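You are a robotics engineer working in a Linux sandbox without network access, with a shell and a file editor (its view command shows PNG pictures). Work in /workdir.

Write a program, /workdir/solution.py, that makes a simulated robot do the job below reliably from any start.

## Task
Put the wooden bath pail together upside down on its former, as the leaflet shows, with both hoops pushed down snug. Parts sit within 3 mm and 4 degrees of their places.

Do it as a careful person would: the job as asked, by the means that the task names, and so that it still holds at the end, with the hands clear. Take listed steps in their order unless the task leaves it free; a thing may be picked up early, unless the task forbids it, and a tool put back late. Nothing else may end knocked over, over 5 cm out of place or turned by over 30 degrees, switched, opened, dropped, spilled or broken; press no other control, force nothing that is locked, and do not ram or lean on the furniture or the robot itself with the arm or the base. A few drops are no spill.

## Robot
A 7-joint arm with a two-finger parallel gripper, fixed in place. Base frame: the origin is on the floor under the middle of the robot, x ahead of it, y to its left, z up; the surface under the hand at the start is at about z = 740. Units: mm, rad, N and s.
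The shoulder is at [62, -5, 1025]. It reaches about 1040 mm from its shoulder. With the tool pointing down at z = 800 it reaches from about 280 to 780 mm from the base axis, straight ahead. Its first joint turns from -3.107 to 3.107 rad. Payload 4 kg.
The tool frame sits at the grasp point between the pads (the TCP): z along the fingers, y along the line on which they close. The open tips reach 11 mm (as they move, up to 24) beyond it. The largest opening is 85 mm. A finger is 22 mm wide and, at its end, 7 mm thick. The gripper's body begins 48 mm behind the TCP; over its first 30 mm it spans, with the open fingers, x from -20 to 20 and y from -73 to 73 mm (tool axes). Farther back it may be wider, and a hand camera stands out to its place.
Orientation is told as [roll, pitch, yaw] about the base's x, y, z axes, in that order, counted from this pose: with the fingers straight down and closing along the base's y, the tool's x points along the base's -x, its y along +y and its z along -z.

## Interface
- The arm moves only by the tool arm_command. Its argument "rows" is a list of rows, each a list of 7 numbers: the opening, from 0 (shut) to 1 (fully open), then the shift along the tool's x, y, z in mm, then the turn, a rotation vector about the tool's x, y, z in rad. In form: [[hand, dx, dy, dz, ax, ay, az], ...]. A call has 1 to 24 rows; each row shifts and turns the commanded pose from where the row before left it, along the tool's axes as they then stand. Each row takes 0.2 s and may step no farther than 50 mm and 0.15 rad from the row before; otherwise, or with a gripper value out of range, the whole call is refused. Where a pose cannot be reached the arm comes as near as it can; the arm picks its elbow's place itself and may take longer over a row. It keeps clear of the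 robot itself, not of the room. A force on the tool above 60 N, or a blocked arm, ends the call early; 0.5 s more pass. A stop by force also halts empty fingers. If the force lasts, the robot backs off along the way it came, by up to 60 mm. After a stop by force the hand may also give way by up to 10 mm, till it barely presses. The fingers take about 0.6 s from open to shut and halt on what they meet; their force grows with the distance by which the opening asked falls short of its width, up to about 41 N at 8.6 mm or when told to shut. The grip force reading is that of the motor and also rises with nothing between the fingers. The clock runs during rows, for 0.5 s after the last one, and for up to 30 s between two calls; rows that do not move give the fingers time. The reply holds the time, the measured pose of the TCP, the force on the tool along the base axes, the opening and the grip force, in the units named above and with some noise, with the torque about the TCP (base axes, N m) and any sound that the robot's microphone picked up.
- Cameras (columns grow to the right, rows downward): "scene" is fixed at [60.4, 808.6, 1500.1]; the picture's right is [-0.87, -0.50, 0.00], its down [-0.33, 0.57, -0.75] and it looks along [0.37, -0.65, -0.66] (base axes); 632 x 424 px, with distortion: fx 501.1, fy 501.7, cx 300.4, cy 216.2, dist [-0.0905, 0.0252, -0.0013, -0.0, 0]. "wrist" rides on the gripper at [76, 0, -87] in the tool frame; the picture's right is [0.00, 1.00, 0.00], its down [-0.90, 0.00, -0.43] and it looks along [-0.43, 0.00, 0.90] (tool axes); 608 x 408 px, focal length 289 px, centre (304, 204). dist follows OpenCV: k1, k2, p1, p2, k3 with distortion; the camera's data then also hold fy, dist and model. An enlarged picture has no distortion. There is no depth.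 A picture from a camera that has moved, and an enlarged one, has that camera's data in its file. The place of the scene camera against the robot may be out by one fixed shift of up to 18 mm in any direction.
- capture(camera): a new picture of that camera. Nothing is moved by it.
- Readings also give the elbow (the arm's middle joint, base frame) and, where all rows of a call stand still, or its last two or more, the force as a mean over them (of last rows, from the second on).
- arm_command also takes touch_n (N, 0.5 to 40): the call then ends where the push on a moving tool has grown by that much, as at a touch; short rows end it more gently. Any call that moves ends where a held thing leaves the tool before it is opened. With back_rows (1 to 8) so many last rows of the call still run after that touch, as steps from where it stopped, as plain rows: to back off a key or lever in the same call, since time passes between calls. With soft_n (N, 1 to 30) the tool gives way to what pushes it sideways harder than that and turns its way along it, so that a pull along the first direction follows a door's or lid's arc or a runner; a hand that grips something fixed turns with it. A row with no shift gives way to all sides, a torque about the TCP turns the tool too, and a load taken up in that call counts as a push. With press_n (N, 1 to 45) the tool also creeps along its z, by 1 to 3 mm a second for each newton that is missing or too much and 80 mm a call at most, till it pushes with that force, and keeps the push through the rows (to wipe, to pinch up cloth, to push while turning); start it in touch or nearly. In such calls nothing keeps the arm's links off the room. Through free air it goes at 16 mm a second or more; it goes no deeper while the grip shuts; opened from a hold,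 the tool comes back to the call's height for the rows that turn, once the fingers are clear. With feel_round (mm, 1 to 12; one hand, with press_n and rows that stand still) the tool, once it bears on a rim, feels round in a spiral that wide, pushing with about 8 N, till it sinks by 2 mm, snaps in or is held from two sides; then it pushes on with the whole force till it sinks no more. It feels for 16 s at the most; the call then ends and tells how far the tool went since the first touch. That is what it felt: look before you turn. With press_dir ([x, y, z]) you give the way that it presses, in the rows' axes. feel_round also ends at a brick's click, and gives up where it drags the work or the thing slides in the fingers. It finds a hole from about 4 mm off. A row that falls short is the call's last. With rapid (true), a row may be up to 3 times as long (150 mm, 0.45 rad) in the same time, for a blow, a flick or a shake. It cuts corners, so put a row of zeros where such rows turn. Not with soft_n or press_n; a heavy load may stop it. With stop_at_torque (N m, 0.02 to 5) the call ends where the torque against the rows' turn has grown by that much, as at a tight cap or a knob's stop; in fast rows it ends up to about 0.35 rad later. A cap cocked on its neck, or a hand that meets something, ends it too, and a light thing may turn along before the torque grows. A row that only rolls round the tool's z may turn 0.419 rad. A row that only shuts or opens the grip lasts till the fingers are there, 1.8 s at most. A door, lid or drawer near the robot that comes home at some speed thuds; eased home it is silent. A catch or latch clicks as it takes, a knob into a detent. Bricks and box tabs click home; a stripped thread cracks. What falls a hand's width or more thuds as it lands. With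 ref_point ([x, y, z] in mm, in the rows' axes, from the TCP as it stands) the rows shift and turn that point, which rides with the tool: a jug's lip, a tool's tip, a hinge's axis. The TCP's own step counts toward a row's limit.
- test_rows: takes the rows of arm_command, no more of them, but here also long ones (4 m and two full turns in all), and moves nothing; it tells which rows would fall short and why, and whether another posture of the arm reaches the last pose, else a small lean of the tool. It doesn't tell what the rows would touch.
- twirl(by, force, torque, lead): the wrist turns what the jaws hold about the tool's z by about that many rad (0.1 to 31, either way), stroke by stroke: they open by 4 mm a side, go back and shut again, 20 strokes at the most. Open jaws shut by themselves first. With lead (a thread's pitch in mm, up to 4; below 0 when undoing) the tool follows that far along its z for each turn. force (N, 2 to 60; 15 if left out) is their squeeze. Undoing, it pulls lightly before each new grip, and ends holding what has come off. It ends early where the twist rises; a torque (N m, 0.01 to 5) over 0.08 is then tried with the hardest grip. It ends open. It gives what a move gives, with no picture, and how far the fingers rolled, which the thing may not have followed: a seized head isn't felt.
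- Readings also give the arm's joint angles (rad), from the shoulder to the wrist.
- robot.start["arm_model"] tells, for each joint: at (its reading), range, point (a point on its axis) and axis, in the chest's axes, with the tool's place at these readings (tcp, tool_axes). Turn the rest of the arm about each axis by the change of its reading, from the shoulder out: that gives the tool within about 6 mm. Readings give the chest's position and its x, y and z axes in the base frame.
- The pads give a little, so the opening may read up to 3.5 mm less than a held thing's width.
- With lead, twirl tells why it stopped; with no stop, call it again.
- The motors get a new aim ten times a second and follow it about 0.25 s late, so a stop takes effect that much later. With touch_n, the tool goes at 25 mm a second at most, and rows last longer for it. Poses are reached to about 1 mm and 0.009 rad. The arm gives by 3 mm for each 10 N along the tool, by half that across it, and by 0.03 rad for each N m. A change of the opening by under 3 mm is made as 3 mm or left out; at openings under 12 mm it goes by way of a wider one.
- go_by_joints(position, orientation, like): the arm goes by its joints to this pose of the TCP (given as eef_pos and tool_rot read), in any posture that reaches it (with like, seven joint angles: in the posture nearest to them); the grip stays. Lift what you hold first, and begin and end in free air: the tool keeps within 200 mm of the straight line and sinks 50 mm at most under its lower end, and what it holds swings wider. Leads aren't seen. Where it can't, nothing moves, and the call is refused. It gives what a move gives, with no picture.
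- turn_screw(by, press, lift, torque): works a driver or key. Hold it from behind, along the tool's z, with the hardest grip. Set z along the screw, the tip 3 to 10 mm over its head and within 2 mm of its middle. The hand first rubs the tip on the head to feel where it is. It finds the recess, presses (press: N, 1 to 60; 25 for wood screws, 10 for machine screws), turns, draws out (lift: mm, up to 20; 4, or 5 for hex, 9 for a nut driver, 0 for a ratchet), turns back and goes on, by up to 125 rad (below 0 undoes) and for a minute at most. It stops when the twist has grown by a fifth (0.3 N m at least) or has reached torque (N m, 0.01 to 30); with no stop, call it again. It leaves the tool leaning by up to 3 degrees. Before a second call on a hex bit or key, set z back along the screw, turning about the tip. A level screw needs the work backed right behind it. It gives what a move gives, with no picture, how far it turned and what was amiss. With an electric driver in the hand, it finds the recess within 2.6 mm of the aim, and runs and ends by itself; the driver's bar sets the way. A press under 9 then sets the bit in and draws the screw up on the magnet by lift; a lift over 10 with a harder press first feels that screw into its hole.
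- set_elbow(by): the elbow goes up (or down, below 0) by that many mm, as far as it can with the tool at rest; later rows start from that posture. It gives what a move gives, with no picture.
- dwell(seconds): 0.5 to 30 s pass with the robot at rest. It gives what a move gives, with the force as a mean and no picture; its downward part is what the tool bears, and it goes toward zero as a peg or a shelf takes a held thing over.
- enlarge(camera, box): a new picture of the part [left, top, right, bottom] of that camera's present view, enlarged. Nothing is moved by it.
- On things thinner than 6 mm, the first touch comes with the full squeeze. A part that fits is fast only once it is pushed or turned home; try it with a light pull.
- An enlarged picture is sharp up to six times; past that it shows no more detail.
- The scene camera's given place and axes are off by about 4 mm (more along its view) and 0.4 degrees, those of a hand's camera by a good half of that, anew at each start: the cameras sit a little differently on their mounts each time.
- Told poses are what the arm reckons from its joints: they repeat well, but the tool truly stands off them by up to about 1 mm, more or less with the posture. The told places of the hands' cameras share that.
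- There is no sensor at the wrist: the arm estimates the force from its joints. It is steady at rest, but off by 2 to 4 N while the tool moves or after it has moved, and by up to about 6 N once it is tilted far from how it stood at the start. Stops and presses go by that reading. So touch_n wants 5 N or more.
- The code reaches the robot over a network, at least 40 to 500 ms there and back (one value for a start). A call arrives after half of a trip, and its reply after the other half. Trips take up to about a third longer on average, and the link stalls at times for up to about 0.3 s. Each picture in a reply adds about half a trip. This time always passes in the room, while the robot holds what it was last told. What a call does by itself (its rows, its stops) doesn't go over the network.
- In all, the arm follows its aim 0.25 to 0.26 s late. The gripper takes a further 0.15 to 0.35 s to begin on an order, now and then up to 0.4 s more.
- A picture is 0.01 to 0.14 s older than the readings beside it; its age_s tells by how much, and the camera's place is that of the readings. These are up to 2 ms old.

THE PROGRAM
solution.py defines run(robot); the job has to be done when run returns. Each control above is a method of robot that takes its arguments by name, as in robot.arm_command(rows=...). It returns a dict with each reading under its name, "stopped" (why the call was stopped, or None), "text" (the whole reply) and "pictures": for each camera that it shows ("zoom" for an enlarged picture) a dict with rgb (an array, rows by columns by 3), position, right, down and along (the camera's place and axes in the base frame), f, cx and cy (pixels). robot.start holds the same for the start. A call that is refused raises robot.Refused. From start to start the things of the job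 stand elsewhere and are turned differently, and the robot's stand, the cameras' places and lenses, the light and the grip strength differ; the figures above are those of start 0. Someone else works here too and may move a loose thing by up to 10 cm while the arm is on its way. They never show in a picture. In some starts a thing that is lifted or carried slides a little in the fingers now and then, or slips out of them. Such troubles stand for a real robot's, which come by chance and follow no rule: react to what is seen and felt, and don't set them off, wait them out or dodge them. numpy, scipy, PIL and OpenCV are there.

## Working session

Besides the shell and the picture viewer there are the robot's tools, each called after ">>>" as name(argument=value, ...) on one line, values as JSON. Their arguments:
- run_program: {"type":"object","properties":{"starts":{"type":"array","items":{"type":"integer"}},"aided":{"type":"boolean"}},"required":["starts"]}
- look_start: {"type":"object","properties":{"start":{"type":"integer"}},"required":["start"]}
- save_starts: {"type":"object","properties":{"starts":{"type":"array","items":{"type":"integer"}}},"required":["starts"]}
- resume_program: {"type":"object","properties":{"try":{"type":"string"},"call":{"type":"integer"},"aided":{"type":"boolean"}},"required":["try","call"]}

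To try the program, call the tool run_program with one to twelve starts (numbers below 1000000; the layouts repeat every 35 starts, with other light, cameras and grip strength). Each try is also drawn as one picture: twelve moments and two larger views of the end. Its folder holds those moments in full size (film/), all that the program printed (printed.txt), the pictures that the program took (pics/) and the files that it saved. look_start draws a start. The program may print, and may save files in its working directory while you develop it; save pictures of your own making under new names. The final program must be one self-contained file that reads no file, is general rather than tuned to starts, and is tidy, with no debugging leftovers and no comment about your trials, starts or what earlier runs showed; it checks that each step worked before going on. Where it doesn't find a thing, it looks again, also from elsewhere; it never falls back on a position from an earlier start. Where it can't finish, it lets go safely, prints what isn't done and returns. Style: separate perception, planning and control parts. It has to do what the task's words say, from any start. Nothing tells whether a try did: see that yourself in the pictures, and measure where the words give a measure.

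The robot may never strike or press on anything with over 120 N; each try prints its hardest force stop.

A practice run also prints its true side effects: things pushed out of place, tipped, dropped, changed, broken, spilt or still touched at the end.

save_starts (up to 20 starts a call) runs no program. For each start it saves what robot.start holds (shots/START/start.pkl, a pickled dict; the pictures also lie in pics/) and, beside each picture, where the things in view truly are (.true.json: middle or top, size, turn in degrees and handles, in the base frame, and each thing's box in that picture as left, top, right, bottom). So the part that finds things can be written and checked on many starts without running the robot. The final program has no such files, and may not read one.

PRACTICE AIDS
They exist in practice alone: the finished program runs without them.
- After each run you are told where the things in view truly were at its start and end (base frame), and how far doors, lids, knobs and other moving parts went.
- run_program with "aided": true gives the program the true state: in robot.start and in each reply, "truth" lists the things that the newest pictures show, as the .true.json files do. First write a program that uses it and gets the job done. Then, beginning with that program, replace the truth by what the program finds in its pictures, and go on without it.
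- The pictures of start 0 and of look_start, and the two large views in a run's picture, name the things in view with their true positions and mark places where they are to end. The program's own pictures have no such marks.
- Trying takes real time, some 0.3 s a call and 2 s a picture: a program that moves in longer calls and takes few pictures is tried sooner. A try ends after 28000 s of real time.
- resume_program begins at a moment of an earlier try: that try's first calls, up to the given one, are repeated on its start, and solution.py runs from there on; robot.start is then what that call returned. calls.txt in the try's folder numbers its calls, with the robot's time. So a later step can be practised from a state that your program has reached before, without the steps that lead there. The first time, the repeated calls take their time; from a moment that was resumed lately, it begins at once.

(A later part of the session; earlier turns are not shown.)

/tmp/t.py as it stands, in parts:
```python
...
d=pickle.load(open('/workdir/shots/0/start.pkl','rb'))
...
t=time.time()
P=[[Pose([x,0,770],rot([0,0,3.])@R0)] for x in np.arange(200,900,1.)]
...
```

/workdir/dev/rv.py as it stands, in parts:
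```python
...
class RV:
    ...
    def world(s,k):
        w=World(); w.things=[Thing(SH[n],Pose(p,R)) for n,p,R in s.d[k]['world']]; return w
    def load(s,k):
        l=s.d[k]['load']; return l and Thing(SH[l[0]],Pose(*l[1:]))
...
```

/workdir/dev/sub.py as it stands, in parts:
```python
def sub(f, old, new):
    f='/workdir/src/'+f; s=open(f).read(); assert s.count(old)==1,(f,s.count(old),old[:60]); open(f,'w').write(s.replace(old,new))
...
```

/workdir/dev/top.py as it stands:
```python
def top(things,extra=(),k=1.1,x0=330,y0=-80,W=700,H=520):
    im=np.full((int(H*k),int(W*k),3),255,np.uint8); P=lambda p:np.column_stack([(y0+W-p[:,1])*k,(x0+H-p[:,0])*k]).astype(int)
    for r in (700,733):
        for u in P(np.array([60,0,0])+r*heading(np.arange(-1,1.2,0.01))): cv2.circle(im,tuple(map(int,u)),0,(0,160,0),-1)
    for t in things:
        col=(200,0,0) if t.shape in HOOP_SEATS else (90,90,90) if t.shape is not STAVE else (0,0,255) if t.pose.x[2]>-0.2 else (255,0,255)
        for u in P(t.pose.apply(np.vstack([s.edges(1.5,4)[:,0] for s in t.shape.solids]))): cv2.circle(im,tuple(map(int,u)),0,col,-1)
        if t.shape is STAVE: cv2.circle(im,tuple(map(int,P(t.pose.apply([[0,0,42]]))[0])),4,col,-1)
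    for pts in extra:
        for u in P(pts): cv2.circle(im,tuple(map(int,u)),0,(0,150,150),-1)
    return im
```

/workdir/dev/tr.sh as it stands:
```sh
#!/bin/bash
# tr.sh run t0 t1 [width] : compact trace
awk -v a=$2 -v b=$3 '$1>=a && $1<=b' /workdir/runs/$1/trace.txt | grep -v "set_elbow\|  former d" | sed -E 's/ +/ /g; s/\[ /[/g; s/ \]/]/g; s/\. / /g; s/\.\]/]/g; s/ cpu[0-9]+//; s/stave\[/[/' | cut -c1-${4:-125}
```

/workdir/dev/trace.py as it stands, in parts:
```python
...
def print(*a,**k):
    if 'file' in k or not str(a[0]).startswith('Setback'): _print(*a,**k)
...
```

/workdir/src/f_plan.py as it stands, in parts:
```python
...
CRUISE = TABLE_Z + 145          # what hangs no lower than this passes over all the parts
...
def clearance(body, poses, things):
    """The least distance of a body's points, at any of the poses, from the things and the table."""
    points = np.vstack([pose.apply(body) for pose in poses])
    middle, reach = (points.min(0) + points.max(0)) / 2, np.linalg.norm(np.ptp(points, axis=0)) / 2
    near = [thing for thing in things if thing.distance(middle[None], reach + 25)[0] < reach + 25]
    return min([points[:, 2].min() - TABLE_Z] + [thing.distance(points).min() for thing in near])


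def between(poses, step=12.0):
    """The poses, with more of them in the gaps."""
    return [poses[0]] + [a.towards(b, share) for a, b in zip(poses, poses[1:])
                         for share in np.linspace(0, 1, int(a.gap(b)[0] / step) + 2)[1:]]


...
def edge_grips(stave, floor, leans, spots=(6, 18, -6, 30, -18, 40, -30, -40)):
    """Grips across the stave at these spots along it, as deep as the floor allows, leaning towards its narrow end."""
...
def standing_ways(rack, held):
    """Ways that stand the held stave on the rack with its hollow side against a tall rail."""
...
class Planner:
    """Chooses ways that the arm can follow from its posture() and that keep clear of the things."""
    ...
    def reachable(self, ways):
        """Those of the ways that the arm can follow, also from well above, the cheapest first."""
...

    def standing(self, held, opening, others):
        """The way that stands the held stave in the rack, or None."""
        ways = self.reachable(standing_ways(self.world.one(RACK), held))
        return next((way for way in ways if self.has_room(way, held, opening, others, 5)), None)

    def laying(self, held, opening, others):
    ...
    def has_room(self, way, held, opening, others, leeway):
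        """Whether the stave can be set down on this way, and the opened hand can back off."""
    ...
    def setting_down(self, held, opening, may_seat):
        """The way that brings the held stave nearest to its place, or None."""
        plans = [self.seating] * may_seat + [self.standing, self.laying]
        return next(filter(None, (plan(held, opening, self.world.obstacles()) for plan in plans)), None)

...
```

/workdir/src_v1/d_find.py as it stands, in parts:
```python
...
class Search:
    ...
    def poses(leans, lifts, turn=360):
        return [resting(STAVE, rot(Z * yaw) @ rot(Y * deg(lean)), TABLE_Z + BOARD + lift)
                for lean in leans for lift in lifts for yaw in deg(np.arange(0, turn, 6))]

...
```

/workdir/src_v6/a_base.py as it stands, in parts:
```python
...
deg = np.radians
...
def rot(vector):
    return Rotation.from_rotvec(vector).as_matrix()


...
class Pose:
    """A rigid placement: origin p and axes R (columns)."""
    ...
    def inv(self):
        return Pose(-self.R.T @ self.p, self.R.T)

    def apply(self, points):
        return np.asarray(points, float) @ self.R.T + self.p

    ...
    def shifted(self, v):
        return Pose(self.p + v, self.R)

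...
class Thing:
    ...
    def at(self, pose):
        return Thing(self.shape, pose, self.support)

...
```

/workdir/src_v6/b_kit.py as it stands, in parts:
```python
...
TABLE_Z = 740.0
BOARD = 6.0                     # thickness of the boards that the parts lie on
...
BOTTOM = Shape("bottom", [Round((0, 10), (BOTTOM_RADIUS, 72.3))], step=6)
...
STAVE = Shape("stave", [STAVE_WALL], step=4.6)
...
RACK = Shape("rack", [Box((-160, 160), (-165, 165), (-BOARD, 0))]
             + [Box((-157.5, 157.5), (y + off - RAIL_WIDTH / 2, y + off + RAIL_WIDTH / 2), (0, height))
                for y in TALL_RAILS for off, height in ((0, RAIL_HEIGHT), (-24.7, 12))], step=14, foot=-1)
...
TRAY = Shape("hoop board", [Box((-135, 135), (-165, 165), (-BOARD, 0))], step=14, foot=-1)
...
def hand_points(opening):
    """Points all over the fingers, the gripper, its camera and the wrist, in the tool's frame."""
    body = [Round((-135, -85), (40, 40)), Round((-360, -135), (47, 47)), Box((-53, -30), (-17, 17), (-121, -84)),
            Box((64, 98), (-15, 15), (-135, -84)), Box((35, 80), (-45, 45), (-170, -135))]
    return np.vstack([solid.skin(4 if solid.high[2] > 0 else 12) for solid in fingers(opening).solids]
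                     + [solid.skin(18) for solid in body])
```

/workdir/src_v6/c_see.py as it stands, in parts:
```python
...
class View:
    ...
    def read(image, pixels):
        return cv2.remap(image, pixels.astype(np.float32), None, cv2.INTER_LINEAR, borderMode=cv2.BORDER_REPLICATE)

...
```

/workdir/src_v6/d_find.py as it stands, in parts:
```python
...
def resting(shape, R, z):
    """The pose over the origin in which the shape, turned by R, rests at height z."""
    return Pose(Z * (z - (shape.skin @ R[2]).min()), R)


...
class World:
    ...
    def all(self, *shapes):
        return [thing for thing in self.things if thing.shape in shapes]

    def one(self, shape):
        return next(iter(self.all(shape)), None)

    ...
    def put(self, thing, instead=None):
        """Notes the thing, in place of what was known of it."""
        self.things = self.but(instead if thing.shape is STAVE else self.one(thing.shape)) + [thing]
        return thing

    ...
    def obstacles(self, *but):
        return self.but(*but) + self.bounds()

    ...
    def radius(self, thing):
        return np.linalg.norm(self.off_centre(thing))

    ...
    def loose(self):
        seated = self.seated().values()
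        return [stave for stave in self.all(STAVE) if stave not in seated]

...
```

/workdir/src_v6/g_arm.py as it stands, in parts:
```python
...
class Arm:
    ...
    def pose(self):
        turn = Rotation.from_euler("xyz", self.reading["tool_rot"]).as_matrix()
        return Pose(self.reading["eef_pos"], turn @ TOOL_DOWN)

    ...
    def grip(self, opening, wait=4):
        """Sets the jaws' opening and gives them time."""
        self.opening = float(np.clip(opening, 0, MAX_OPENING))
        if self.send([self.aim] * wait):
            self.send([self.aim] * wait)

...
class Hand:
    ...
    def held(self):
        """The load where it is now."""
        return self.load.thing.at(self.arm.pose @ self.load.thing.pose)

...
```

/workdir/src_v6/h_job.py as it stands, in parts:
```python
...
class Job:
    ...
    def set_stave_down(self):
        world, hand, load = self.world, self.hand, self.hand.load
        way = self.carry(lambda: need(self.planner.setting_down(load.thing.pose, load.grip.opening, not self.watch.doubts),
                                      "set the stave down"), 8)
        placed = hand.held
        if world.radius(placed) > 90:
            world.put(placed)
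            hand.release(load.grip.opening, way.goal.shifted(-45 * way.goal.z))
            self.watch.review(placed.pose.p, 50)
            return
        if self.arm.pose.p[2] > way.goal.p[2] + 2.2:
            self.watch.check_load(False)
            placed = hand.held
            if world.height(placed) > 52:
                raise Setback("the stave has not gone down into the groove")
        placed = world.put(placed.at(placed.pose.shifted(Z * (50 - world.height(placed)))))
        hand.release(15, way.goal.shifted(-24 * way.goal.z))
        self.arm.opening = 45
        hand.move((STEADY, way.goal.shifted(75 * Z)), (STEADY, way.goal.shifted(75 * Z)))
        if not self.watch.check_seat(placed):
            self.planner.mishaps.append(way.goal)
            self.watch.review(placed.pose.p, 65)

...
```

```bash
cd /workdir && cat > dev/q9.py <<'E'
exec(open('/workdir/dev/rv.py').read())
np.set_printoptions(suppress=True,precision=2,linewidth=200)
r=RV('029_start231')
for k in (155,156,161,162,167,168):
    w=r.world(k); l=r.load(k); P=Planner(kin,w,lambda:r.d[k]['q'])
    others=w.obstacles(); held=l.pose
    ways=P.reachable(standing_ways(w.one(RACK),held))
    print(k,'reach',len(ways),'things',[(t.shape.name,t.pose.p.round()) for t in w.loose()], 'hand at',held.inv().p)
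    for way in ways[:8]:
        hand, stave, raised = hand_points(63), held.apply(STAVE.skin), kin.raised
        back = way.goal.shifted(-45 * way.goal.z); boards=w.all(RACK,TRAY)
        print('  ',(way.goal@held).p, round(way.cost,1), np.array([clearance(stave, [way.goal], boards), clearance(stave, between([way.goal, way.poses[0], raised(way.poses[0], stave, CRUISE)]),[t for t in others if t not in boards]), clearance(hand,[way.goal],others), clearance(hand, between([way.poses[0], way.goal, back, raised(back, hand, CRUISE)], 25), others)]))
E
python3 dev/q9.py
```

```text
155 reach 14 things [] hand at [-18.55  -0.    13.23]
   [557.8  263.79 796.8 ] 2.2 [-0.24  6.71  5.86  5.86]
   [556.6  284.76 796.8 ] 2.4 [-0.24  6.71  5.86  5.86]
   [559.   242.83 796.8 ] 2.5 [-0.24  6.71  5.86  5.86]
   [555.39 305.72 796.8 ] 2.5 [-0.24  6.71  5.86  5.86]
   [554.19 326.69 796.8 ] 2.7 [-0.24  6.71  5.86  5.86]
   [552.99 347.65 796.8 ] 2.8 [-0.24  6.71  5.86  5.86]
   [551.79 368.62 796.8 ] 3.0 [-0.24  6.71  5.86  5.86]
   [550.59 389.58 796.8 ] 3.2 [-0.24  6.71  5.86  5.86]
156 reach 14 things [] hand at [-20.15  -0.19  11.91]
   [557.8  263.79 796.8 ] 2.4 [-0.24  6.71  0.03  0.03]
   [556.6  284.76 796.8 ] 2.6 [-0.24  6.71  0.03  0.03]
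   [559.   242.83 796.8 ] 2.7 [-0.24  6.71  0.03  0.03]
   [555.39 305.72 796.8 ] 2.7 [-0.24  6.71  0.03  0.03]
   [554.19 326.69 796.8 ] 2.9 [-0.24  6.71  0.03  0.03]
   [552.99 347.65 796.8 ] 3.1 [-0.24  6.71  0.03  0.03]
   [551.79 368.62 796.8 ] 3.2 [-0.24  6.71  0.03  0.03]
   [550.59 389.58 796.8 ] 3.4 [-0.24  6.71  0.03  0.03]
161 reach 14 things [] hand at [-18.34   0.    12.69]
   [557.8  263.79 796.8 ] 2.2 [-0.24  6.71  5.31  5.31]
   [556.6  284.76 796.8 ] 2.4 [-0.24  6.71  5.31  5.31]
   [559.   242.83 796.8 ] 2.5 [-0.24  6.71  5.31  5.31]
   [555.39 305.72 796.8 ] 2.5 [-0.24  6.71  5.31  5.31]
   [554.19 326.69 796.8 ] 2.7 [-0.24  6.71  5.31  5.31]
   [552.99 347.65 796.8 ] 2.8 [-0.24  6.71  5.31  5.31]
   [551.79 368.62 796.8 ] 3.0 [-0.24  6.71  5.31  5.31]
   [550.59 389.58 796.8 ] 3.2 [-0.24  6.71  5.31  5.31]
162 reach 14 things [] hand at [-19.69  -0.16  12.56]
   [557.8  263.79 796.8 ] 2.4 [-0.24  6.71  2.84  2.84]
   [556.6  284.76 796.8 ] 2.6 [-0.24  6.71  2.84  2.84]
   [559.   242.83 796.8 ] 2.7 [-0.24  6.71  2.84  2.84]
   [555.39 305.72 796.8 ] 2.7 [-0.24  6.71  2.84  2.84]
   [554.19 326.69 796.8 ] 2.9 [-0.24  6.71  2.84  2.84]
   [552.99 347.65 796.8 ] 3.0 [-0.24  6.71  2.84  2.84]
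   [551.79 368.62 796.8 ] 3.2 [-0.24  6.71  2.84  2.84]
   [550.59 389.58 796.8 ] 3.3 [-0.24  6.71  2.84  2.84]
167 reach 14 things [] hand at [-18.27  -0.    12.67]
   [557.8  263.79 796.8 ] 2.2 [-0.24  6.71  5.29  5.29]
   [556.6  284.76 796.8 ] 2.3 [-0.24  6.71  5.29  5.29]
   [559.   242.83 796.8 ] 2.5 [-0.24  6.71  5.29  5.29]
   [555.39 305.72 796.8 ] 2.5 [-0.24  6.71  5.29  5.29]
   [554.19 326.69 796.8 ] 2.7 [-0.24  6.71  5.29  5.29]
   [552.99 347.65 796.8 ] 2.8 [-0.24  6.71  5.29  5.29]
   [551.79 368.62 796.8 ] 3.0 [-0.24  6.71  5.29  5.29]
   [550.59 389.58 796.8 ] 3.2 [-0.24  6.71  5.29  5.29]
168 reach 12 things [] hand at [-19.5    0.13   9.69]
   [557.8  263.79 796.8 ] 2.4 [-0.24  6.71 -7.83 -7.83]
   [556.6  284.76 796.8 ] 2.6 [-0.24  6.71 -7.83 -7.83]
   [555.39 305.72 796.8 ] 2.7 [-0.24  6.71 -7.83 -7.83]
   [554.19 326.69 796.8 ] 2.9 [-0.24  6.71 -7.83 -7.83]
   [552.99 347.65 796.8 ] 3.0 [-0.24  6.71 -7.83 -7.83]
   [551.79 368.62 796.8 ] 3.2 [-0.24  6.71 -7.83 -7.83]
   [550.59 389.58 796.8 ] 3.4 [-0.24  6.71 -7.83 -7.83]
   [495.49 302.29 796.8 ] 3.6 [-0.24  6.71 -7.83 -7.83]
```

```bash
cd /workdir && cat > dev/q10.py <<'E'
exec(open('/workdir/dev/rv.py').read())
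np.set_printoptions(suppress=True,precision=1,linewidth=200)
r=RV('029_start231'); k=160
w=r.world(k); P=Planner(kin,w,lambda:r.d[k]['q'])
s0=w.loose()[0]; floor=w.all(RACK,TRAY,BOTTOM); others=w.obstacles(s0)
for name,s in (('hollow',s0),('up',s0.at(Pose(s0.pose.p*[1,1,0])@resting(STAVE,rot(Y*deg(-85)),TABLE_Z+BOARD)))):
  print(name)
  for lean in (24,36,17,50,66,0):
    row=[]
    for spot in (6,18,-6,30,-18,40):
        gs=[g for g in edge_grips(s,floor,(lean,),(spot,))]
        gs=gs[:4:2]
        c=[]
        for g in gs:
            ways=standing_ways(w.one(RACK),g.held)
            hand=hand_points(g.opening)
            c.append(round(max(clearance(hand,[x.goal],others) for x in ways[6::13]),1))
        row.append((spot,c))
    print(' ',lean,row)
E
python3 dev/q10.py; cat src/g_arm.py
```

```text
hollow
  24 [(6, [np.float64(5.6), np.float64(17.5)]), (18, [np.float64(17.7), np.float64(25.0)]), (-6, [np.float64(-6.4), np.float64(5.5)]), (30, [np.float64(25.0), np.float64(25.0)]), (-18, [np.float64(-18.5), np.float64(-2.3)]), (40, [np.float64(25.0), np.float64(25.0)])]
  36 [(6, [np.float64(20.5), np.float64(20.5)]), (18, [np.float64(25.0), np.float64(25.0)]), (-6, [np.float64(8.5), np.float64(8.5)]), (30, [np.float64(25.0), np.float64(25.0)]), (-18, [np.float64(-2.8), np.float64(-2.8)]), (40, [np.float64(25.0), np.float64(25.0)])]
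  17 [(6, [np.float64(-10.3), np.float64(16.6)]), (18, [np.float64(1.7), np.float64(25.0)]), (-6, [np.float64(-22.4), np.float64(5.3)]), (30, [np.float64(13.8), np.float64(25.0)]), (-18, [np.float64(-34.4), np.float64(-3.5)]), (40, [np.float64(23.8), np.float64(25.0)])]
  50 [(6, [np.float64(25.0), np.float64(25.0)]), (18, [np.float64(25.0), np.float64(25.0)]), (-6, [np.float64(13.2), np.float64(13.2)]), (30, [np.float64(25.0), np.float64(25.0)]), (-18, [np.float64(1.1), np.float64(1.1)]), (40, [])]
  66 [(6, []), (18, []), (-6, []), (30, []), (-18, []), (40, [])]
  0 [(6, [np.float64(-46.8), np.float64(-13.7)]), (18, [np.float64(-34.8), np.float64(-1.7)]), (-6, [np.float64(-58.8), np.float64(-25.7)]), (30, [np.float64(-22.8), np.float64(10.3)]), (-18, [np.float64(-70.8), np.float64(-37.6)]), (40, [np.float64(-12.9), np.float64(20.3)])]
up
  24 [(6, [np.float64(18.9), np.float64(18.9)]), (18, [np.float64(25.0), np.float64(25.0)]), (-6, [np.float64(11.5), np.float64(11.5)]), (30, [np.float64(25.0), np.float64(25.0)]), (-18, [np.float64(6.7), np.float64(0.5)]), (40, [np.float64(25.0), np.float64(25.0)])]
  36 [(6, [np.float64(22.6), np.float64(22.6)]), (18, [np.float64(25.0), np.float64(25.0)]), (-6, [np.float64(15.2), np.float64(15.2)]), (30, [np.float64(25.0), np.float64(25.0)]), (-18, [np.float64(7.9), np.float64(7.9)]), (40, [np.float64(25.0), np.float64(25.0)])]
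  17 [(6, [np.float64(17.2), np.float64(8.0)]), (18, [np.float64(25.0), np.float64(20.0)]), (-6, [np.float64(9.2), np.float64(-4.0)]), (30, [np.float64(25.0), np.float64(25.0)]), (-18, [np.float64(5.5), np.float64(-16.1)]), (40, [np.float64(25.0), np.float64(25.0)])]
  50 [(6, [np.float64(25.0), np.float64(25.0)]), (18, [np.float64(25.0), np.float64(25.0)]), (-6, [np.float64(18.7), np.float64(18.7)]), (30, [np.float64(25.0), np.float64(25.0)]), (-18, [np.float64(9.4), np.float64(9.4)]), (40, [np.float64(92.0), np.float64(92.0)])]
  66 [(6, []), (18, []), (-6, []), (30, []), (-18, []), (40, [])]
  0 [(6, [np.float64(15.4), np.float64(-27.4)]), (18, [np.float64(25.0), np.float64(-15.4)]), (-6, [np.float64(4.0), np.float64(-39.4)]), (30, [np.float64(25.0), np.float64(-3.3)]), (-18, [np.float64(-6.5), np.float64(-51.4)]), (40, [np.float64(25.0), np.float64(6.7)])]


# =============================================================================================
# Control
# =============================================================================================

ROW_TIME, ROWS_PER_CALL = 0.2, 24
FAST, CARRY, STEADY, SLOW = 240.0, 180.0, 110.0, 35.0     # mm/s


class Arm:
    """Moves the tool by poses in the base frame and keeps track of the commanded pose."""

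    def __init__(self, robot):
        self.robot = robot
        self.reading = robot.start
        self.kin = Kinematics(robot.start)
        self.aim = self.pose
        self.opening = float(min(self.width, MAX_OPENING))

    @property
    def pose(self):
        turn = Rotation.from_euler("xyz", self.reading["tool_rot"]).as_matrix()
        return Pose(self.reading["eef_pos"], turn @ TOOL_DOWN)

    width = property(lambda self: self.reading["grip_width"])
    force = property(lambda self: np.array(self.reading["contact_force"]))
    joints = property(lambda self: np.array(self.reading["joint angles"]))

    def send(self, poses, **options):
        """Runs one row to each pose. Returns why the motion stopped early, or None."""
        for first in range(0, len(poses), ROWS_PER_CALL):
            rows, aim = [], self.aim
            for pose in poses[first:first + ROWS_PER_CALL]:
                step = aim.inv() @ pose
                rows.append([self.opening / MAX_OPENING, *map(float, step.p), *map(float, rotvec(step.R))])
                aim = pose
            try:
                self.reading = self.robot.arm_command(rows=rows, **options)
            except self.robot.Refused as refusal:
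                return f"refused: {refusal}"
            stopped = self.reading["stopped"]
            distance, angle = aim.gap(self.pose)
            if not stopped and (distance > 12 or angle > 0.08):
                stopped = "fell short"
            self.aim = self.pose if stopped else aim
            if stopped:
                return stopped
        return None

    def move(self, *legs, **options):
        """Runs legs one after another; each is a speed followed by the poses to go through."""
        rows, start = [], self.aim
        for speed, *targets in legs:
            poses = [start, *targets]
            gaps = np.array([a.gap(b) for a, b in zip(poses, targets)])
            lengths = np.max(gaps / [ROW_TIME * speed, min(0.14, speed / 800)], 1) + 1e-6
            marks = np.r_[0, np.cumsum(lengths)]
            for mark in np.linspace(0, marks[-1], int(np.ceil(marks[-1])) + 1)[1:]:
                k = min(np.searchsorted(marks, mark), len(targets)) - 1
                rows.append(poses[k].towards(poses[k + 1], (mark - marks[k]) / lengths[k]))
            start = poses[-1]
        return self.send(rows, **options)

    def settle(self):
        """At rest in free air: draws the aim towards the measured pose, as the rows' small errors add up."""
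        self.aim = self.aim.towards(self.pose, 0.6)

    def grip(self, opening, wait=4):
        """Sets the jaws' opening and gives them time."""
        self.opening = float(np.clip(opening, 0, MAX_OPENING))
        if self.send([self.aim] * wait):
            self.send([self.aim] * wait)

    def raise_elbow(self):
        """Brings the elbow back on top when it has wandered to one side."""
        if abs(self.joints[2]) > 0.7:
            with suppress(self.robot.Refused):
                self.reading = self.robot.set_elbow(by=150)
                self.aim = self.pose

    def untwist(self):
        """Goes by the joints to the usual posture, if the shoulder is turned away from the tool."""
        for reach in (370, 450, 320):
            if abs(wrap(self.joints[0] - bearing(self.aim.p))) > 1.3:
                target = Pose(reach * unit(self.aim.p * [1, 1, 0]) + (TABLE_Z + 380) * Z, TOOL_DOWN)
                self.go_by_joints(target, self.kin.follow([[target]])[0][0, 0])

    def go_by_joints(self, target, joints):
        orientation = Rotation.from_matrix(target.R @ TOOL_DOWN.T).as_euler("xyz")
        try:
            self.reading = self.robot.go_by_joints(
                position=target.p.tolist(), orientation=orientation.tolist(), like=joints.tolist())
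        except self.robot.Refused:
            return "refused"
        self.aim = self.pose if self.reading["stopped"] else target
        return self.reading["stopped"]


class Setback(Exception):
    """A step did not go as it should."""


@dataclass
class Load:
    """A held thing: its pose in the tool's frame, the grip that took it and from where, and what the jaws read."""
    thing: Thing
    grip: Grip
    origin: Pose
    width: float
    setbacks: int = 0


class Hand:
    """Travels clear of things, takes hold and lets go, and takes pictures with the wrist camera."""

    def __init__(self, robot, world):
        self.robot, self.world, self.arm = robot, world, Arm(robot)
        self.planner = Planner(self.arm.kin, world, lambda: self.arm.joints)
        self.camera = Camera(robot.start["pictures"]["wrist"], self.arm.pose)
        self.load = None
        self.goal = self.arm.pose       # of the way that was last taken

    @property
    def body(self):
        """Points all over the hand and its load, in the tool's frame."""
        if self.load is None:
            return hand_points(round(self.arm.opening))
        thing = self.load.thing
        return np.vstack([hand_points(round(self.load.width)), thing.pose.apply(thing.shape.skin)])

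    @property
    def held(self):
        """The load where it is now."""
        return self.load.thing.at(self.arm.pose @ self.load.thing.pose)

    def raised(self, tool):
        return self.arm.kin.raised(tool, self.body, CRUISE)

    def check(self, stopped):
        """Raises a setback if the load is gone or the motion stopped early."""
        load = self.load
        if load and (self.arm.width < max(load.width - 2.5, 0.4 * load.width) or "left the tool" in (stopped or "")):
            self.load = None
            raise Setback(f"the {load.thing.shape.name} slipped out of the fingers")
        if stopped:
            raise Setback(stopped)

    def move(self, *legs, **options):
        self.check(self.arm.move(*legs, **options))

    def ease_to(self, goal, touch=13):
        """Goes slowly to the goal or to a touch. The force reading can jump as the arm sets off, so only
        a second stop counts."""
        for _ in range(2):
            stopped = self.arm.move((SLOW, goal), (SLOW, goal), touch_n=touch)
            self.check(stopped if stopped and "force" not in stopped else None)
            if not stopped or self.arm.pose.gap(goal)[0] < 1:
                break

    def travel(self, way):
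        """Goes up, over and down to the way's first pose, and comes to rest there."""
        arm, body, first = self.arm, self.body, way.poses[0]
        self.goal = way.goal
        if arm.aim.apply(body)[:, 2].min() > CRUISE - 10:
            arm.raise_elbow()
        (up, *swing, over), joints = self.planner.transit(arm.aim, way, body, self.load and self.load.thing)
        speed = CARRY if self.load else FAST
        stopped = arm.move((speed, up), (speed, *swing), (speed, over), (speed, first), (speed, first))
        if stopped == "fell short" and arm.pose.apply(body)[:, 2].min() > CRUISE - 10:
            stopped = (arm.move((speed, arm.aim.shifted(60 * Z))) or arm.go_by_joints(over.shifted(60 * Z), joints)
                       or arm.move((speed, first), (speed, first)))
        self.check(stopped)
        arm.settle()

    def descend(self, way, early=3.5):
        """Goes on from the way's first pose to its goal, feeling its way after the second. It may land so much early."""
        self.move((STEADY, way.poses[1]), (STEADY, way.poses[1]))
        self.arm.settle()
        for pose in way.poses[2:]:
            self.ease_to(pose)
            off = self.arm.pose.p - pose.p
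            if np.hypot(*off[:2]) > 3 or abs(off[2]) > early:
                raise Setback("something is in the way")

    def picture(self, points):
        """A view from where the hand is, enlarged to the points."""
        box = self.camera.box_around(points, self.arm.pose)
        if box[2] - box[0] < 0.9 * self.camera.size[0]:
            picture = self.robot.enlarge(camera="wrist", box=box)["pictures"]["zoom"]
        else:
            picture = self.robot.capture(camera="wrist")["pictures"]["wrist"]
        return View(picture, self.camera, self.arm.width)

    def look(self, target, radius, distance, count, steep=deg(28), leans=(0, 0.5, 1, 1.45)):
        """Views of the surroundings of the target from several sides. A load is not tilted for them."""
        target, views = np.array(target, float), []
        ring = np.vstack([target + radius * heading(deg(np.arange(0, 360, 30))) + up * Z for up in (-35, 35)])
        if not self.load:
            self.arm.opening = MAX_OPENING
        for away in distance + np.array([0, 45, 90, 180]):
            if self.load:
                tools = [self.raised(self.camera.aimed(rot(Z * yaw) @ self.arm.aim.R, target, away))
                         for yaw in deg(np.arange(-40, 41, 20))]
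            else:
                tools = viewpoints(self.camera, target, away, steep * np.array(leans))
            for way in self.planner.looks(tools, self.camera, self.body, count - len(views), steep):
                self.travel(way)
                views.append(self.picture(ring))
                views[-1].load = [self.held] if self.load else []
            if len(views) == count:
                break
        if not views:
            raise Setback("there is no place to look from")
        return views

    def take(self, thing, grip, shift):
        """Goes in from the way's first pose, corrected by shift, and grips and lifts the thing."""
        first, before, goal = [shift @ pose for pose in grip.way.poses]
        self.descend(Way([first, before, goal.shifted(-grip.sink * Z)]))
        held = grip.held.shifted(-goal.local(self.arm.pose.p) * [1, 0, 1])
        for opening in grip.closing:
            self.arm.grip(opening)
        if not max(grip.width - 3.5, 1.2) < self.arm.width < grip.width + 2.5:
            self.release(grip.opening, before)
            raise Setback(f"the jaws missed the {thing.shape.name}")
        self.world.forget(thing)
        self.load = Load(thing.at(held), grip, shift @ thing.pose, self.arm.width)
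        self.lift(goal)

    def lift(self, tool):
        """Lifts the load off from this pose. A stave or hoop is taken in from the table's edge before it rises."""
        clear, load = tool.shifted(14 * Z), self.load.thing
        if load.shape is BOTTOM:
            return self.move((SLOW, clear))
        way = self.planner.first_free(lifting_ways(self.world, tool, load.pose), self.body, self.world.obstacles(), 6)
        inside, low = way.poses if way else (clear, clear)
        self.move((SLOW, clear), (STEADY, low), (STEADY, low), (STEADY, inside), (STEADY, self.raised(inside)))

    def release(self, opening, *back):
        """Opens the jaws, backs off through the poses and rises."""
        self.load = None
        self.arm.grip(opening)
        self.move((2 * SLOW, *back), (STEADY, self.raised(back[-1])))

    def put_back(self):
        """Lowers the load to where it was taken, as far as it goes, and lets go of it."""
        load = self.load
        goal = load.origin.shifted(Z) @ load.thing.pose.inv()
        way = lowering_way(goal)
        way.joints = load.grip.way.joints
        self.travel(way)
        self.ease_to(goal)
        self.world.put(self.held)
        first, before = [self.arm.aim @ load.grip.way.goal.inv() @ pose for pose in load.grip.way.poses[:2]]
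        self.release(load.grip.opening, before, first)
```

```bash
cd /workdir && cat dev/t14.py; head -30 src/a_base.py; python3 dev/t14.py "[3,5,9,10,20,21,25,26,29,33]" > v/t14_before.txt 2>&1; cat v/t14_before.txt | cut -c1-200 | head -60
```

```text
exec(open('/workdir/dev/ds.py').read())
st=pickle.load(open('/workdir/shots/0/start.pkl','rb')); kin=Kinematics(st); q=np.array(st['joint angles'])
SH={x.name:x for x in (FORMER,RACK,TRAY,THIN_HOOP,BROAD_HOOP,BOTTOM,STAVE)}
def carry(w,P,g,shape,way):
    body=np.vstack([hand_points(round(g.width)),g.held.apply(shape.skin)]); t=time.time()
    L=P.first_free(lifting_ways(w,g.way.goal,g.held),body,w.obstacles(),6); t=time.time()-t
    start=L.poses[0] if L else g.way.goal
    up,over=kin.raised(start,body,CRUISE),kin.raised(way.poses[0],body,CRUISE)
    ends,_=kin.solve(np.array([up.p,over.p]),np.array([up.R,over.R]),np.array([g.way.joints,way.joints]))
    sw=kin.swing(up,over,*ends,body[::6],CRUISE); c=np.array([p.apply(g.held.p) for p in sw]); f=w.front()
    low=max(p.apply(g.held.apply(shape.skin))[:,2].min() for p in sw)
    return f"L{'-' if not L else round(L.goal.p[2]-g.way.goal.p[2])}:{c[0,0]-f:.0f}/{c[:,0].min()-f:.0f}/{c[-1,0]-f:.0f}^{low-740:.0f}"
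for s in eval(sys.argv[1]):
    w=World(); w.things=[Thing(SH[n],Pose(p,R)) for n,p,R in pickle.load(open(f'/workdir/dev/w{s}.pkl','rb'))]; P=Planner(kin,w,lambda:q)
    q=np.array(st['joint angles']); t=time.time(); b=w.one(BOTTOM); w.put(Thing(PEDESTAL,Pose(b.pose.p)))
    g=next(P.free_grips(bottom_grips(w,b),w.obstacles(b)),None); w.forget(b); q=g.way.joints
    o=[s,'B',carry(w,P,g,BOTTOM,P.first_free(bottom_ways(w,g.held),hand_points(22),w.obstacles(),0.3))]
    w.put(Thing(BOTTOM,w.on_former(0,0,80)))
    for k in range(24):
        if not w.loose(): break
        r=P.next_stave()
        if not r: o.append(f'STUCK{len(w.loose())}'); break
        x,g=r
        if isinstance(g,Way): d=g.goal.p-g.poses[2].p; w.put(x.at(x.pose.shifted(d)),x); o.append(f'drag{d[:2].round()}'); continue
        q=g.way.joints; w.forget(x); way=P.setting_down(g.held,g.opening,True); y=Thing(STAVE,way.goal@g.held); a=w.radius(y)<90
        q=way.joints; o.append(('s' if a else 'E')+carry(w,P,g,STAVE,way))
        y=w.put(y.at(y.pose.shifted(-Z*(w.height(y)-50 if a else 0.8))))
    print(*o,f'{time.time()-t:.0f}s',flush=True)
"""Puts the wooden bath pail together upside down on its former.

The order is the leaflet's: the bottom goes on the former, ten staves go round it one beside
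the other, then the thin hoop and the broad hoop are laid over them and pushed down.
Staves that lie about are first stood up in the rack. Units are mm, rad, N and s.
"""
from contextlib import suppress
from dataclasses import dataclass
from functools import cached_property, lru_cache
from itertools import combinations, islice, product

import cv2
import numpy as np
from scipy.ndimage import gaussian_filter1d
from scipy.spatial.transform import Rotation

# =============================================================================================
# Geometry
# =============================================================================================

X, Y, Z = np.eye(3)
deg = np.radians


def unit(v):
    v = np.asarray(v, float)
    return v / np.maximum(np.linalg.norm(v, axis=-1, keepdims=True), 1e-12)


def rot(vector):
3 B L14:150/150/154^205 sL39:150/150/161^146 sL39:150/150/213^146 sL39:150/150/245^146 sL39:150/150/245^146 sL39:150/150/213^148 sL39:143/143/161^154 sL39:150/110/110^156 sL39:101/78/78^162 EL14:154/1
5 B L14:150/150/161^205 sL39:150/150/175^146 sL39:150/150/227^146 sL39:150/150/259^146 sL39:150/150/259^146 sL39:150/150/227^147 sL39:150/150/175^150 sL39:147/124/124^160 EL14:192/84/84^145 sL39:150/9
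9 B L14:150/132/132^205 sL39:150/143/143^146 sL39:150/150/195^146 sL39:150/150/227^146 sL39:150/150/227^146 sL39:150/150/195^147 sL39:150/143/143^154 sL39:150/92/92^158 EL14:162/119/119^163 sL39:150/6
10 B L14:150/150/167^205 sL39:150/150/175^146 sL39:150/150/227^146 sL39:150/150/259^146 sL39:150/150/259^146 sL39:150/150/227^146 sL39:150/150/175^149 sL39:137/124/124^156 sL39:135/92/92^158 EL14:179/
20 B L14:150/148/148^205 sL39:150/150/156^146 sL39:150/150/207^146 sL39:150/150/239^146 sL39:140/140/239^146 sL39:142/142/207^147 sL39:112/112/156^151 sL39:109/104/104^154 sL25:150/72/72^146 EL80:150/
21 B L14:150/150/189^205 sL39:150/150/197^146 sL39:150/150/248^146 sL39:150/150/280^146 sL39:150/150/280^146 sL39:150/150/248^146 sL39:150/150/197^147 sL39:147/145/145^154 sL39:148/113/113^156 EL39:15
25 B L14:150/150/176^205 sL39:150/150/184^146 sL39:150/150/236^146 sL39:150/150/268^146 sL39:150/150/268^146 sL39:150/150/236^146 sL39:150/150/184^148 sL39:150/133/133^157 sL39:150/101/101^159 sL39:15
26 B L14:150/150/186^205 sL39:150/150/190^146 sL39:150/150/241^146 sL39:150/150/273^146 sL39:138/138/273^146 sL39:140/140/241^146 EL14:223/215/216^146 EL14:216/117/117^146 sL39:150/150/190^146 EL80:15
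29 B L14:150/150/201^205 sL39:150/150/205^146 sL39:150/150/256^146 sL39:145/145/288^148 sL39:145/145/288^147 sL39:115/115/256^148 sL39:137/137/205^152 EL14:246/194/194^149 EL14:194/96/96^149 sL39:145/
33 B L14:150/145/145^205 sL39:150/150/156^146 sL39:150/150/208^146 sL39:150/150/240^146 sL39:150/150/240^146 sL39:150/150/208^146 sL39:150/150/156^152 sL39:150/105/105^161 EL14:194/118/118^146 sL39:15
```

```bash
cd /workdir && dev/tr.sh 029_start243 290 345 180; echo ......; dev/tr.sh 029_start243 1140 1260 180
```

```text
295 put [526.1 -61.5 807.9] t0.5 s0.75 r78.9 y-54 |e[1.1 0.5 -0.1] t0 y-54
295 put [554.4 -23 807.6] t0.2 s0.80 r78.6 y-19 |e[-0.6 0 -0.4] t0 y-19
295 == move_stave call 142 pic 47
300 confirm [446.4 320.5 796.3] t0.5 s0.72 y-178 |e[-0.6 -0.5 0.3] t0 y-178 d [-0.1 0.3 -0]
300 take open30 w9.3 cost0.3 z [-9 -1 -100] at [-4.3 0 64.4]
304 ease None [1 0.4 0.2] F [0.9 0.2 1.7]
309 holding 9.4 9.4
309 == set_stave_down call 148 pic 48
315 inhand [563.5 28.9 935.4] t0.7 s0.73 r87.5 y18 |e[-0.5 -0.1 -0.6] t1 y18 d [0.2 0.1 1.3] [0.1 0.2 0]
322 ease None [-0.1 0 0.9] F [0 -0.2 5.2]
323 ease None [0.2 0.1 0.8] F [1.6 1.4 3.6]
324 ease None [1.1 0.7 6.8] F [-0.7 0.8 13.9]
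324 inhand [557.9 28.1 810.7] t0.4 s0.75 r81.6 y18 |e[-2.1 0.1 -1.3] t2 y18 d [-0 0.1 6.2] [0.2 -0.2 -0]
324 SETBACK the stave has not gone down into the groove
324 == recover call 158 pic 51
327 == set_stave_down call 159 pic 51
331 inhand [468.6 321.2 886.3] t0.8 s0.56 y2 |e[-2.4 1.2 -1.7] t2 y2 d [-0.4 -0.1 0.6] [0 0 -0.1]
337 ease None [0.2 0.2 0.3] F [0.2 1.1 1.3]
338 ease None [-0.4 0.4 0.2] F [1.2 0.9 0.3]
340 ease None [0.4 0.5 -0.1] F [-0.5 0.3 1.5]
340 put [463.8 321.3 796.7] t0.6 s0.56 y2 |e[-48.2 -26.7 35.7] t79 y134
344 == review call 168 pic 52
......
1147 put rack[523 322.7 746] t0.0 s0.37
1147 put [458.8 446.2 795.4] t2.4 s0.91 y2 |e[-0.2 0.2 -0.6] t2 y2
1147 == move_stave call 542 pic 169
1152 confirm [459.2 446.2 795.4] t2.6 s0.91 y2 |e[0.2 0.2 -0.6] t2 y2 d [0.4 0.1 -0]
1152 take open30 w9.3 cost0.2 z [13 0 -99] at [-4.3 0 64.4]
1155 ease None [-0.1 0 -0.1] F [-0.1 0.6 1.5]
1160 holding 9.4 9.4
1160 == set_stave_down call 548 pic 170
1168 inhand [427 -67.6 934.8] t0.9 s0.76 r88.1 y-127 |e[0 -0.6 -0.2] t1 y-128 d [-0.4 -0.1 0.2] [-0 0 -0.1]
1175 ease None [0.2 0.6 -0.1] F [-0.7 -0.6 1]
1177 ease None [-0.1 -0 0.6] F [-0.5 -1.8 1.5]
1178 ease None [1.1 0.7 5] F [-1.3 -0.1 10.7]
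1178 inhand [433 -60.9 810.8] t0.8 s0.61 r78.6 y-127 |e[2 1.1 -1.2] t1 y-128 d [0 -0 5.5] [-0 -0 -0]
1178 SETBACK the stave has not gone down into the groove
1178 == recover call 558 pic 173
1181 == set_stave_down call 559 pic 173
1185 inhand [442.9 319 886] t0.7 s0.59 y-178 |e[1.9 -1 -2] t2 y-178 d [-0.9 -0.1 0.4] [0 -0.3 -0.1]
1191 ease None [-0.5 -0.6 -0.1] F [0 -0.4 1.9]
1192 ease None [0.2 -0.1 0.1] F [-1.2 -0.3 1.2]
1192 STOP 566 arm_command stopped in row 4: the force on the tool changed by as much as was aske [453.3, 322.1, 877.2] [-0.5, -0.7, 0.7] 9.8
1194 STOP 567 arm_command stopped in row 3: the force on the tool changed by as much as was aske [454.0, 322.5, 877.4] [-0.6, -0.6, 0.9] 9.8
1195 ease None [3.4 1.6 10.5] F [-0.6 -0.6 0.9]
1195 SETBACK something is in the way
1195 == recover call 567 pic 174
1198 == set_stave_down call 568 pic 174
1200 inhand [441.7 298.4 888.1] t0.5 s0.51 y-178 |e[2.7 0.4 -0.9] t3 y-179 d [0.1 -0 -1.6] [0 -0.3 0]
1206 ease None [0.4 0.1 0] F [-0.4 -0.3 2]
1207 ease None [0.4 0 -0] F [-1.2 -0.1 0.8]
1207 STOP 575 arm_command stopped in row 4: the force on the tool changed by as much as was aske [453.8, 299.3, 876.9] [-0.6, 0.4, 0.4] 9.8
1209 STOP 576 arm_command stopped in row 3: the force on the tool changed by as much as was aske [454.8, 300.1, 876.2] [0.0, -0.2, -0.1] 9.4
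1210 ease None [3.6 0.6 10.5] F [0 -0.2 -0.1]
1210 SETBACK something is in the way
1210 == recover call 576 pic 175
1212 == put_back call 577 pic 175
1219 STOP 580 arm_command stopped in row 6: the held thing left the tool; the commanded pose is [451.5, 446.0, 901.8] [0.5, 0.0, 2.0] 0.0
1221 SETBACK the stave slipped out of the fingers
1221 == recover call 580 pic 175
1223 == check_boards call 581 pic 175
1223 == overview call 581 pic 175
1237 put hoop board[494.2 -279.3 746] t0.0 s0.52
1237 put rack[523 322.7 746] t0.0 s0.37
1237 put thin hoop[591.6 284.5 745.1] t2.1 s0.54 |e[-1.2 0.6 -0.9] t0 y-89
1237 put broad hoop[628.5 -306.4 744.3] t1.6 s0.46 |e[0.2 -0.5 -1.7] t0 y-80
1237 == review call 589 pic 179
1253 put rack[523 322.7 746] t0.0 s0.37
1253 found [430.9 516.1 762.4] t88.1 s0.76 y49 up |e[-0.1 0.1 0.4] t88 y49
1253 == review call 595 pic 182
```

```bash
cd /workdir && python3 - <<'E'
exec(open('/workdir/dev/sub.py').read())
sub('f_plan.py','''    def standing(self, held, opening, others):
        """The way that stands the held stave in the rack, or None."""
        ways = self.reachable(standing_ways(self.world.one(RACK), held))
        return next((way for way in ways if self.has_room(way, held, opening, others, 5)), None)
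''','''    def standing(self, held, opening, others, leeway=11):
        """The way that stands the held stave in the rack, or None."""
        ways = self.reachable(standing_ways(self.world.one(RACK), held))
        return next((way for way in ways if self.has_room(way, held, opening, others, leeway)), None)
''')
sub('f_plan.py','''        """The way that brings the held stave nearest to its place, or None."""
        plans = [self.seating] * may_seat + [self.standing, self.laying]
''','''        """The way that brings the held stave nearest to its place, or None. The hand makes do with less room
        than its grip was chosen for, as the stave may sit a little otherwise."""
        plans = [self.seating] * may_seat + [partial(self.standing, leeway=4), self.laying]
''')
sub('a_base.py','from functools import cached_property, lru_cache','from functools import cached_property, lru_cache, partial')
sub('h_job.py','''        if world.radius(placed) > 90:
            world.put(placed)
''','''        if world.radius(placed) > 90:
            if placed.pose.z[2] < 0.9:
                self.planner.mishaps.append(load.grip.way.goal)
            world.put(placed)
''')
E
./build.sh dev/trace.py; python3 dev/t14.py "[3,5,9,10,20,21,25,26,29,33]" > v/t14_after.txt 2>&1
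python3 - <<'E'
import re
for f in ('before','after'):
    for l in open(f'/workdir/v/t14_{f}.txt'):
        print(f, ' '.join(re.sub(r'L.*','',x) for x in l.split()))
E
```

```text
before 3 B  s s s s s s s s E s drag[-16. -58.] E s 4s
before 5 B  s s s s s s s E s E s E E s 8s
before 9 B  s s s s s s s E s E s E s 4s
before 10 B  s s s s s s s s E E s E E s 7s
before 20 B  s s s s s s s s E s E s 5s
before 21 B  s s s s s s s s E s E s 4s
before 25 B  s s s s s s s s s E E s 6s
before 26 B  s s s s s E E s E E s s s s 7s
before 29 B  s s s s s s E E s E E s E E s STUCK1 19s
before 33 B  s s s s s s s E s E s E E s 8s
after 3 B  s s s s s s s s E s drag[-16. -58.] E s 4s
after 5 B  s s s s s s s E s E s E E s 8s
after 9 B  s s s s s s s E s E s E s 5s
after 10 B  s s s s s s s s E E s E E s 7s
after 20 B  s s s s s s s s E s E s 5s
after 21 B  s s s s s s s s E s E E s 7s
after 25 B  s s s s s s s s s E E s 6s
after 26 B  s s s s s E E s E E s s s s 8s
after 29 B  s s s s s s E E s E E s E E s STUCK1 18s
after 33 B  s s s s s s s E E s E s E E s 11s
```

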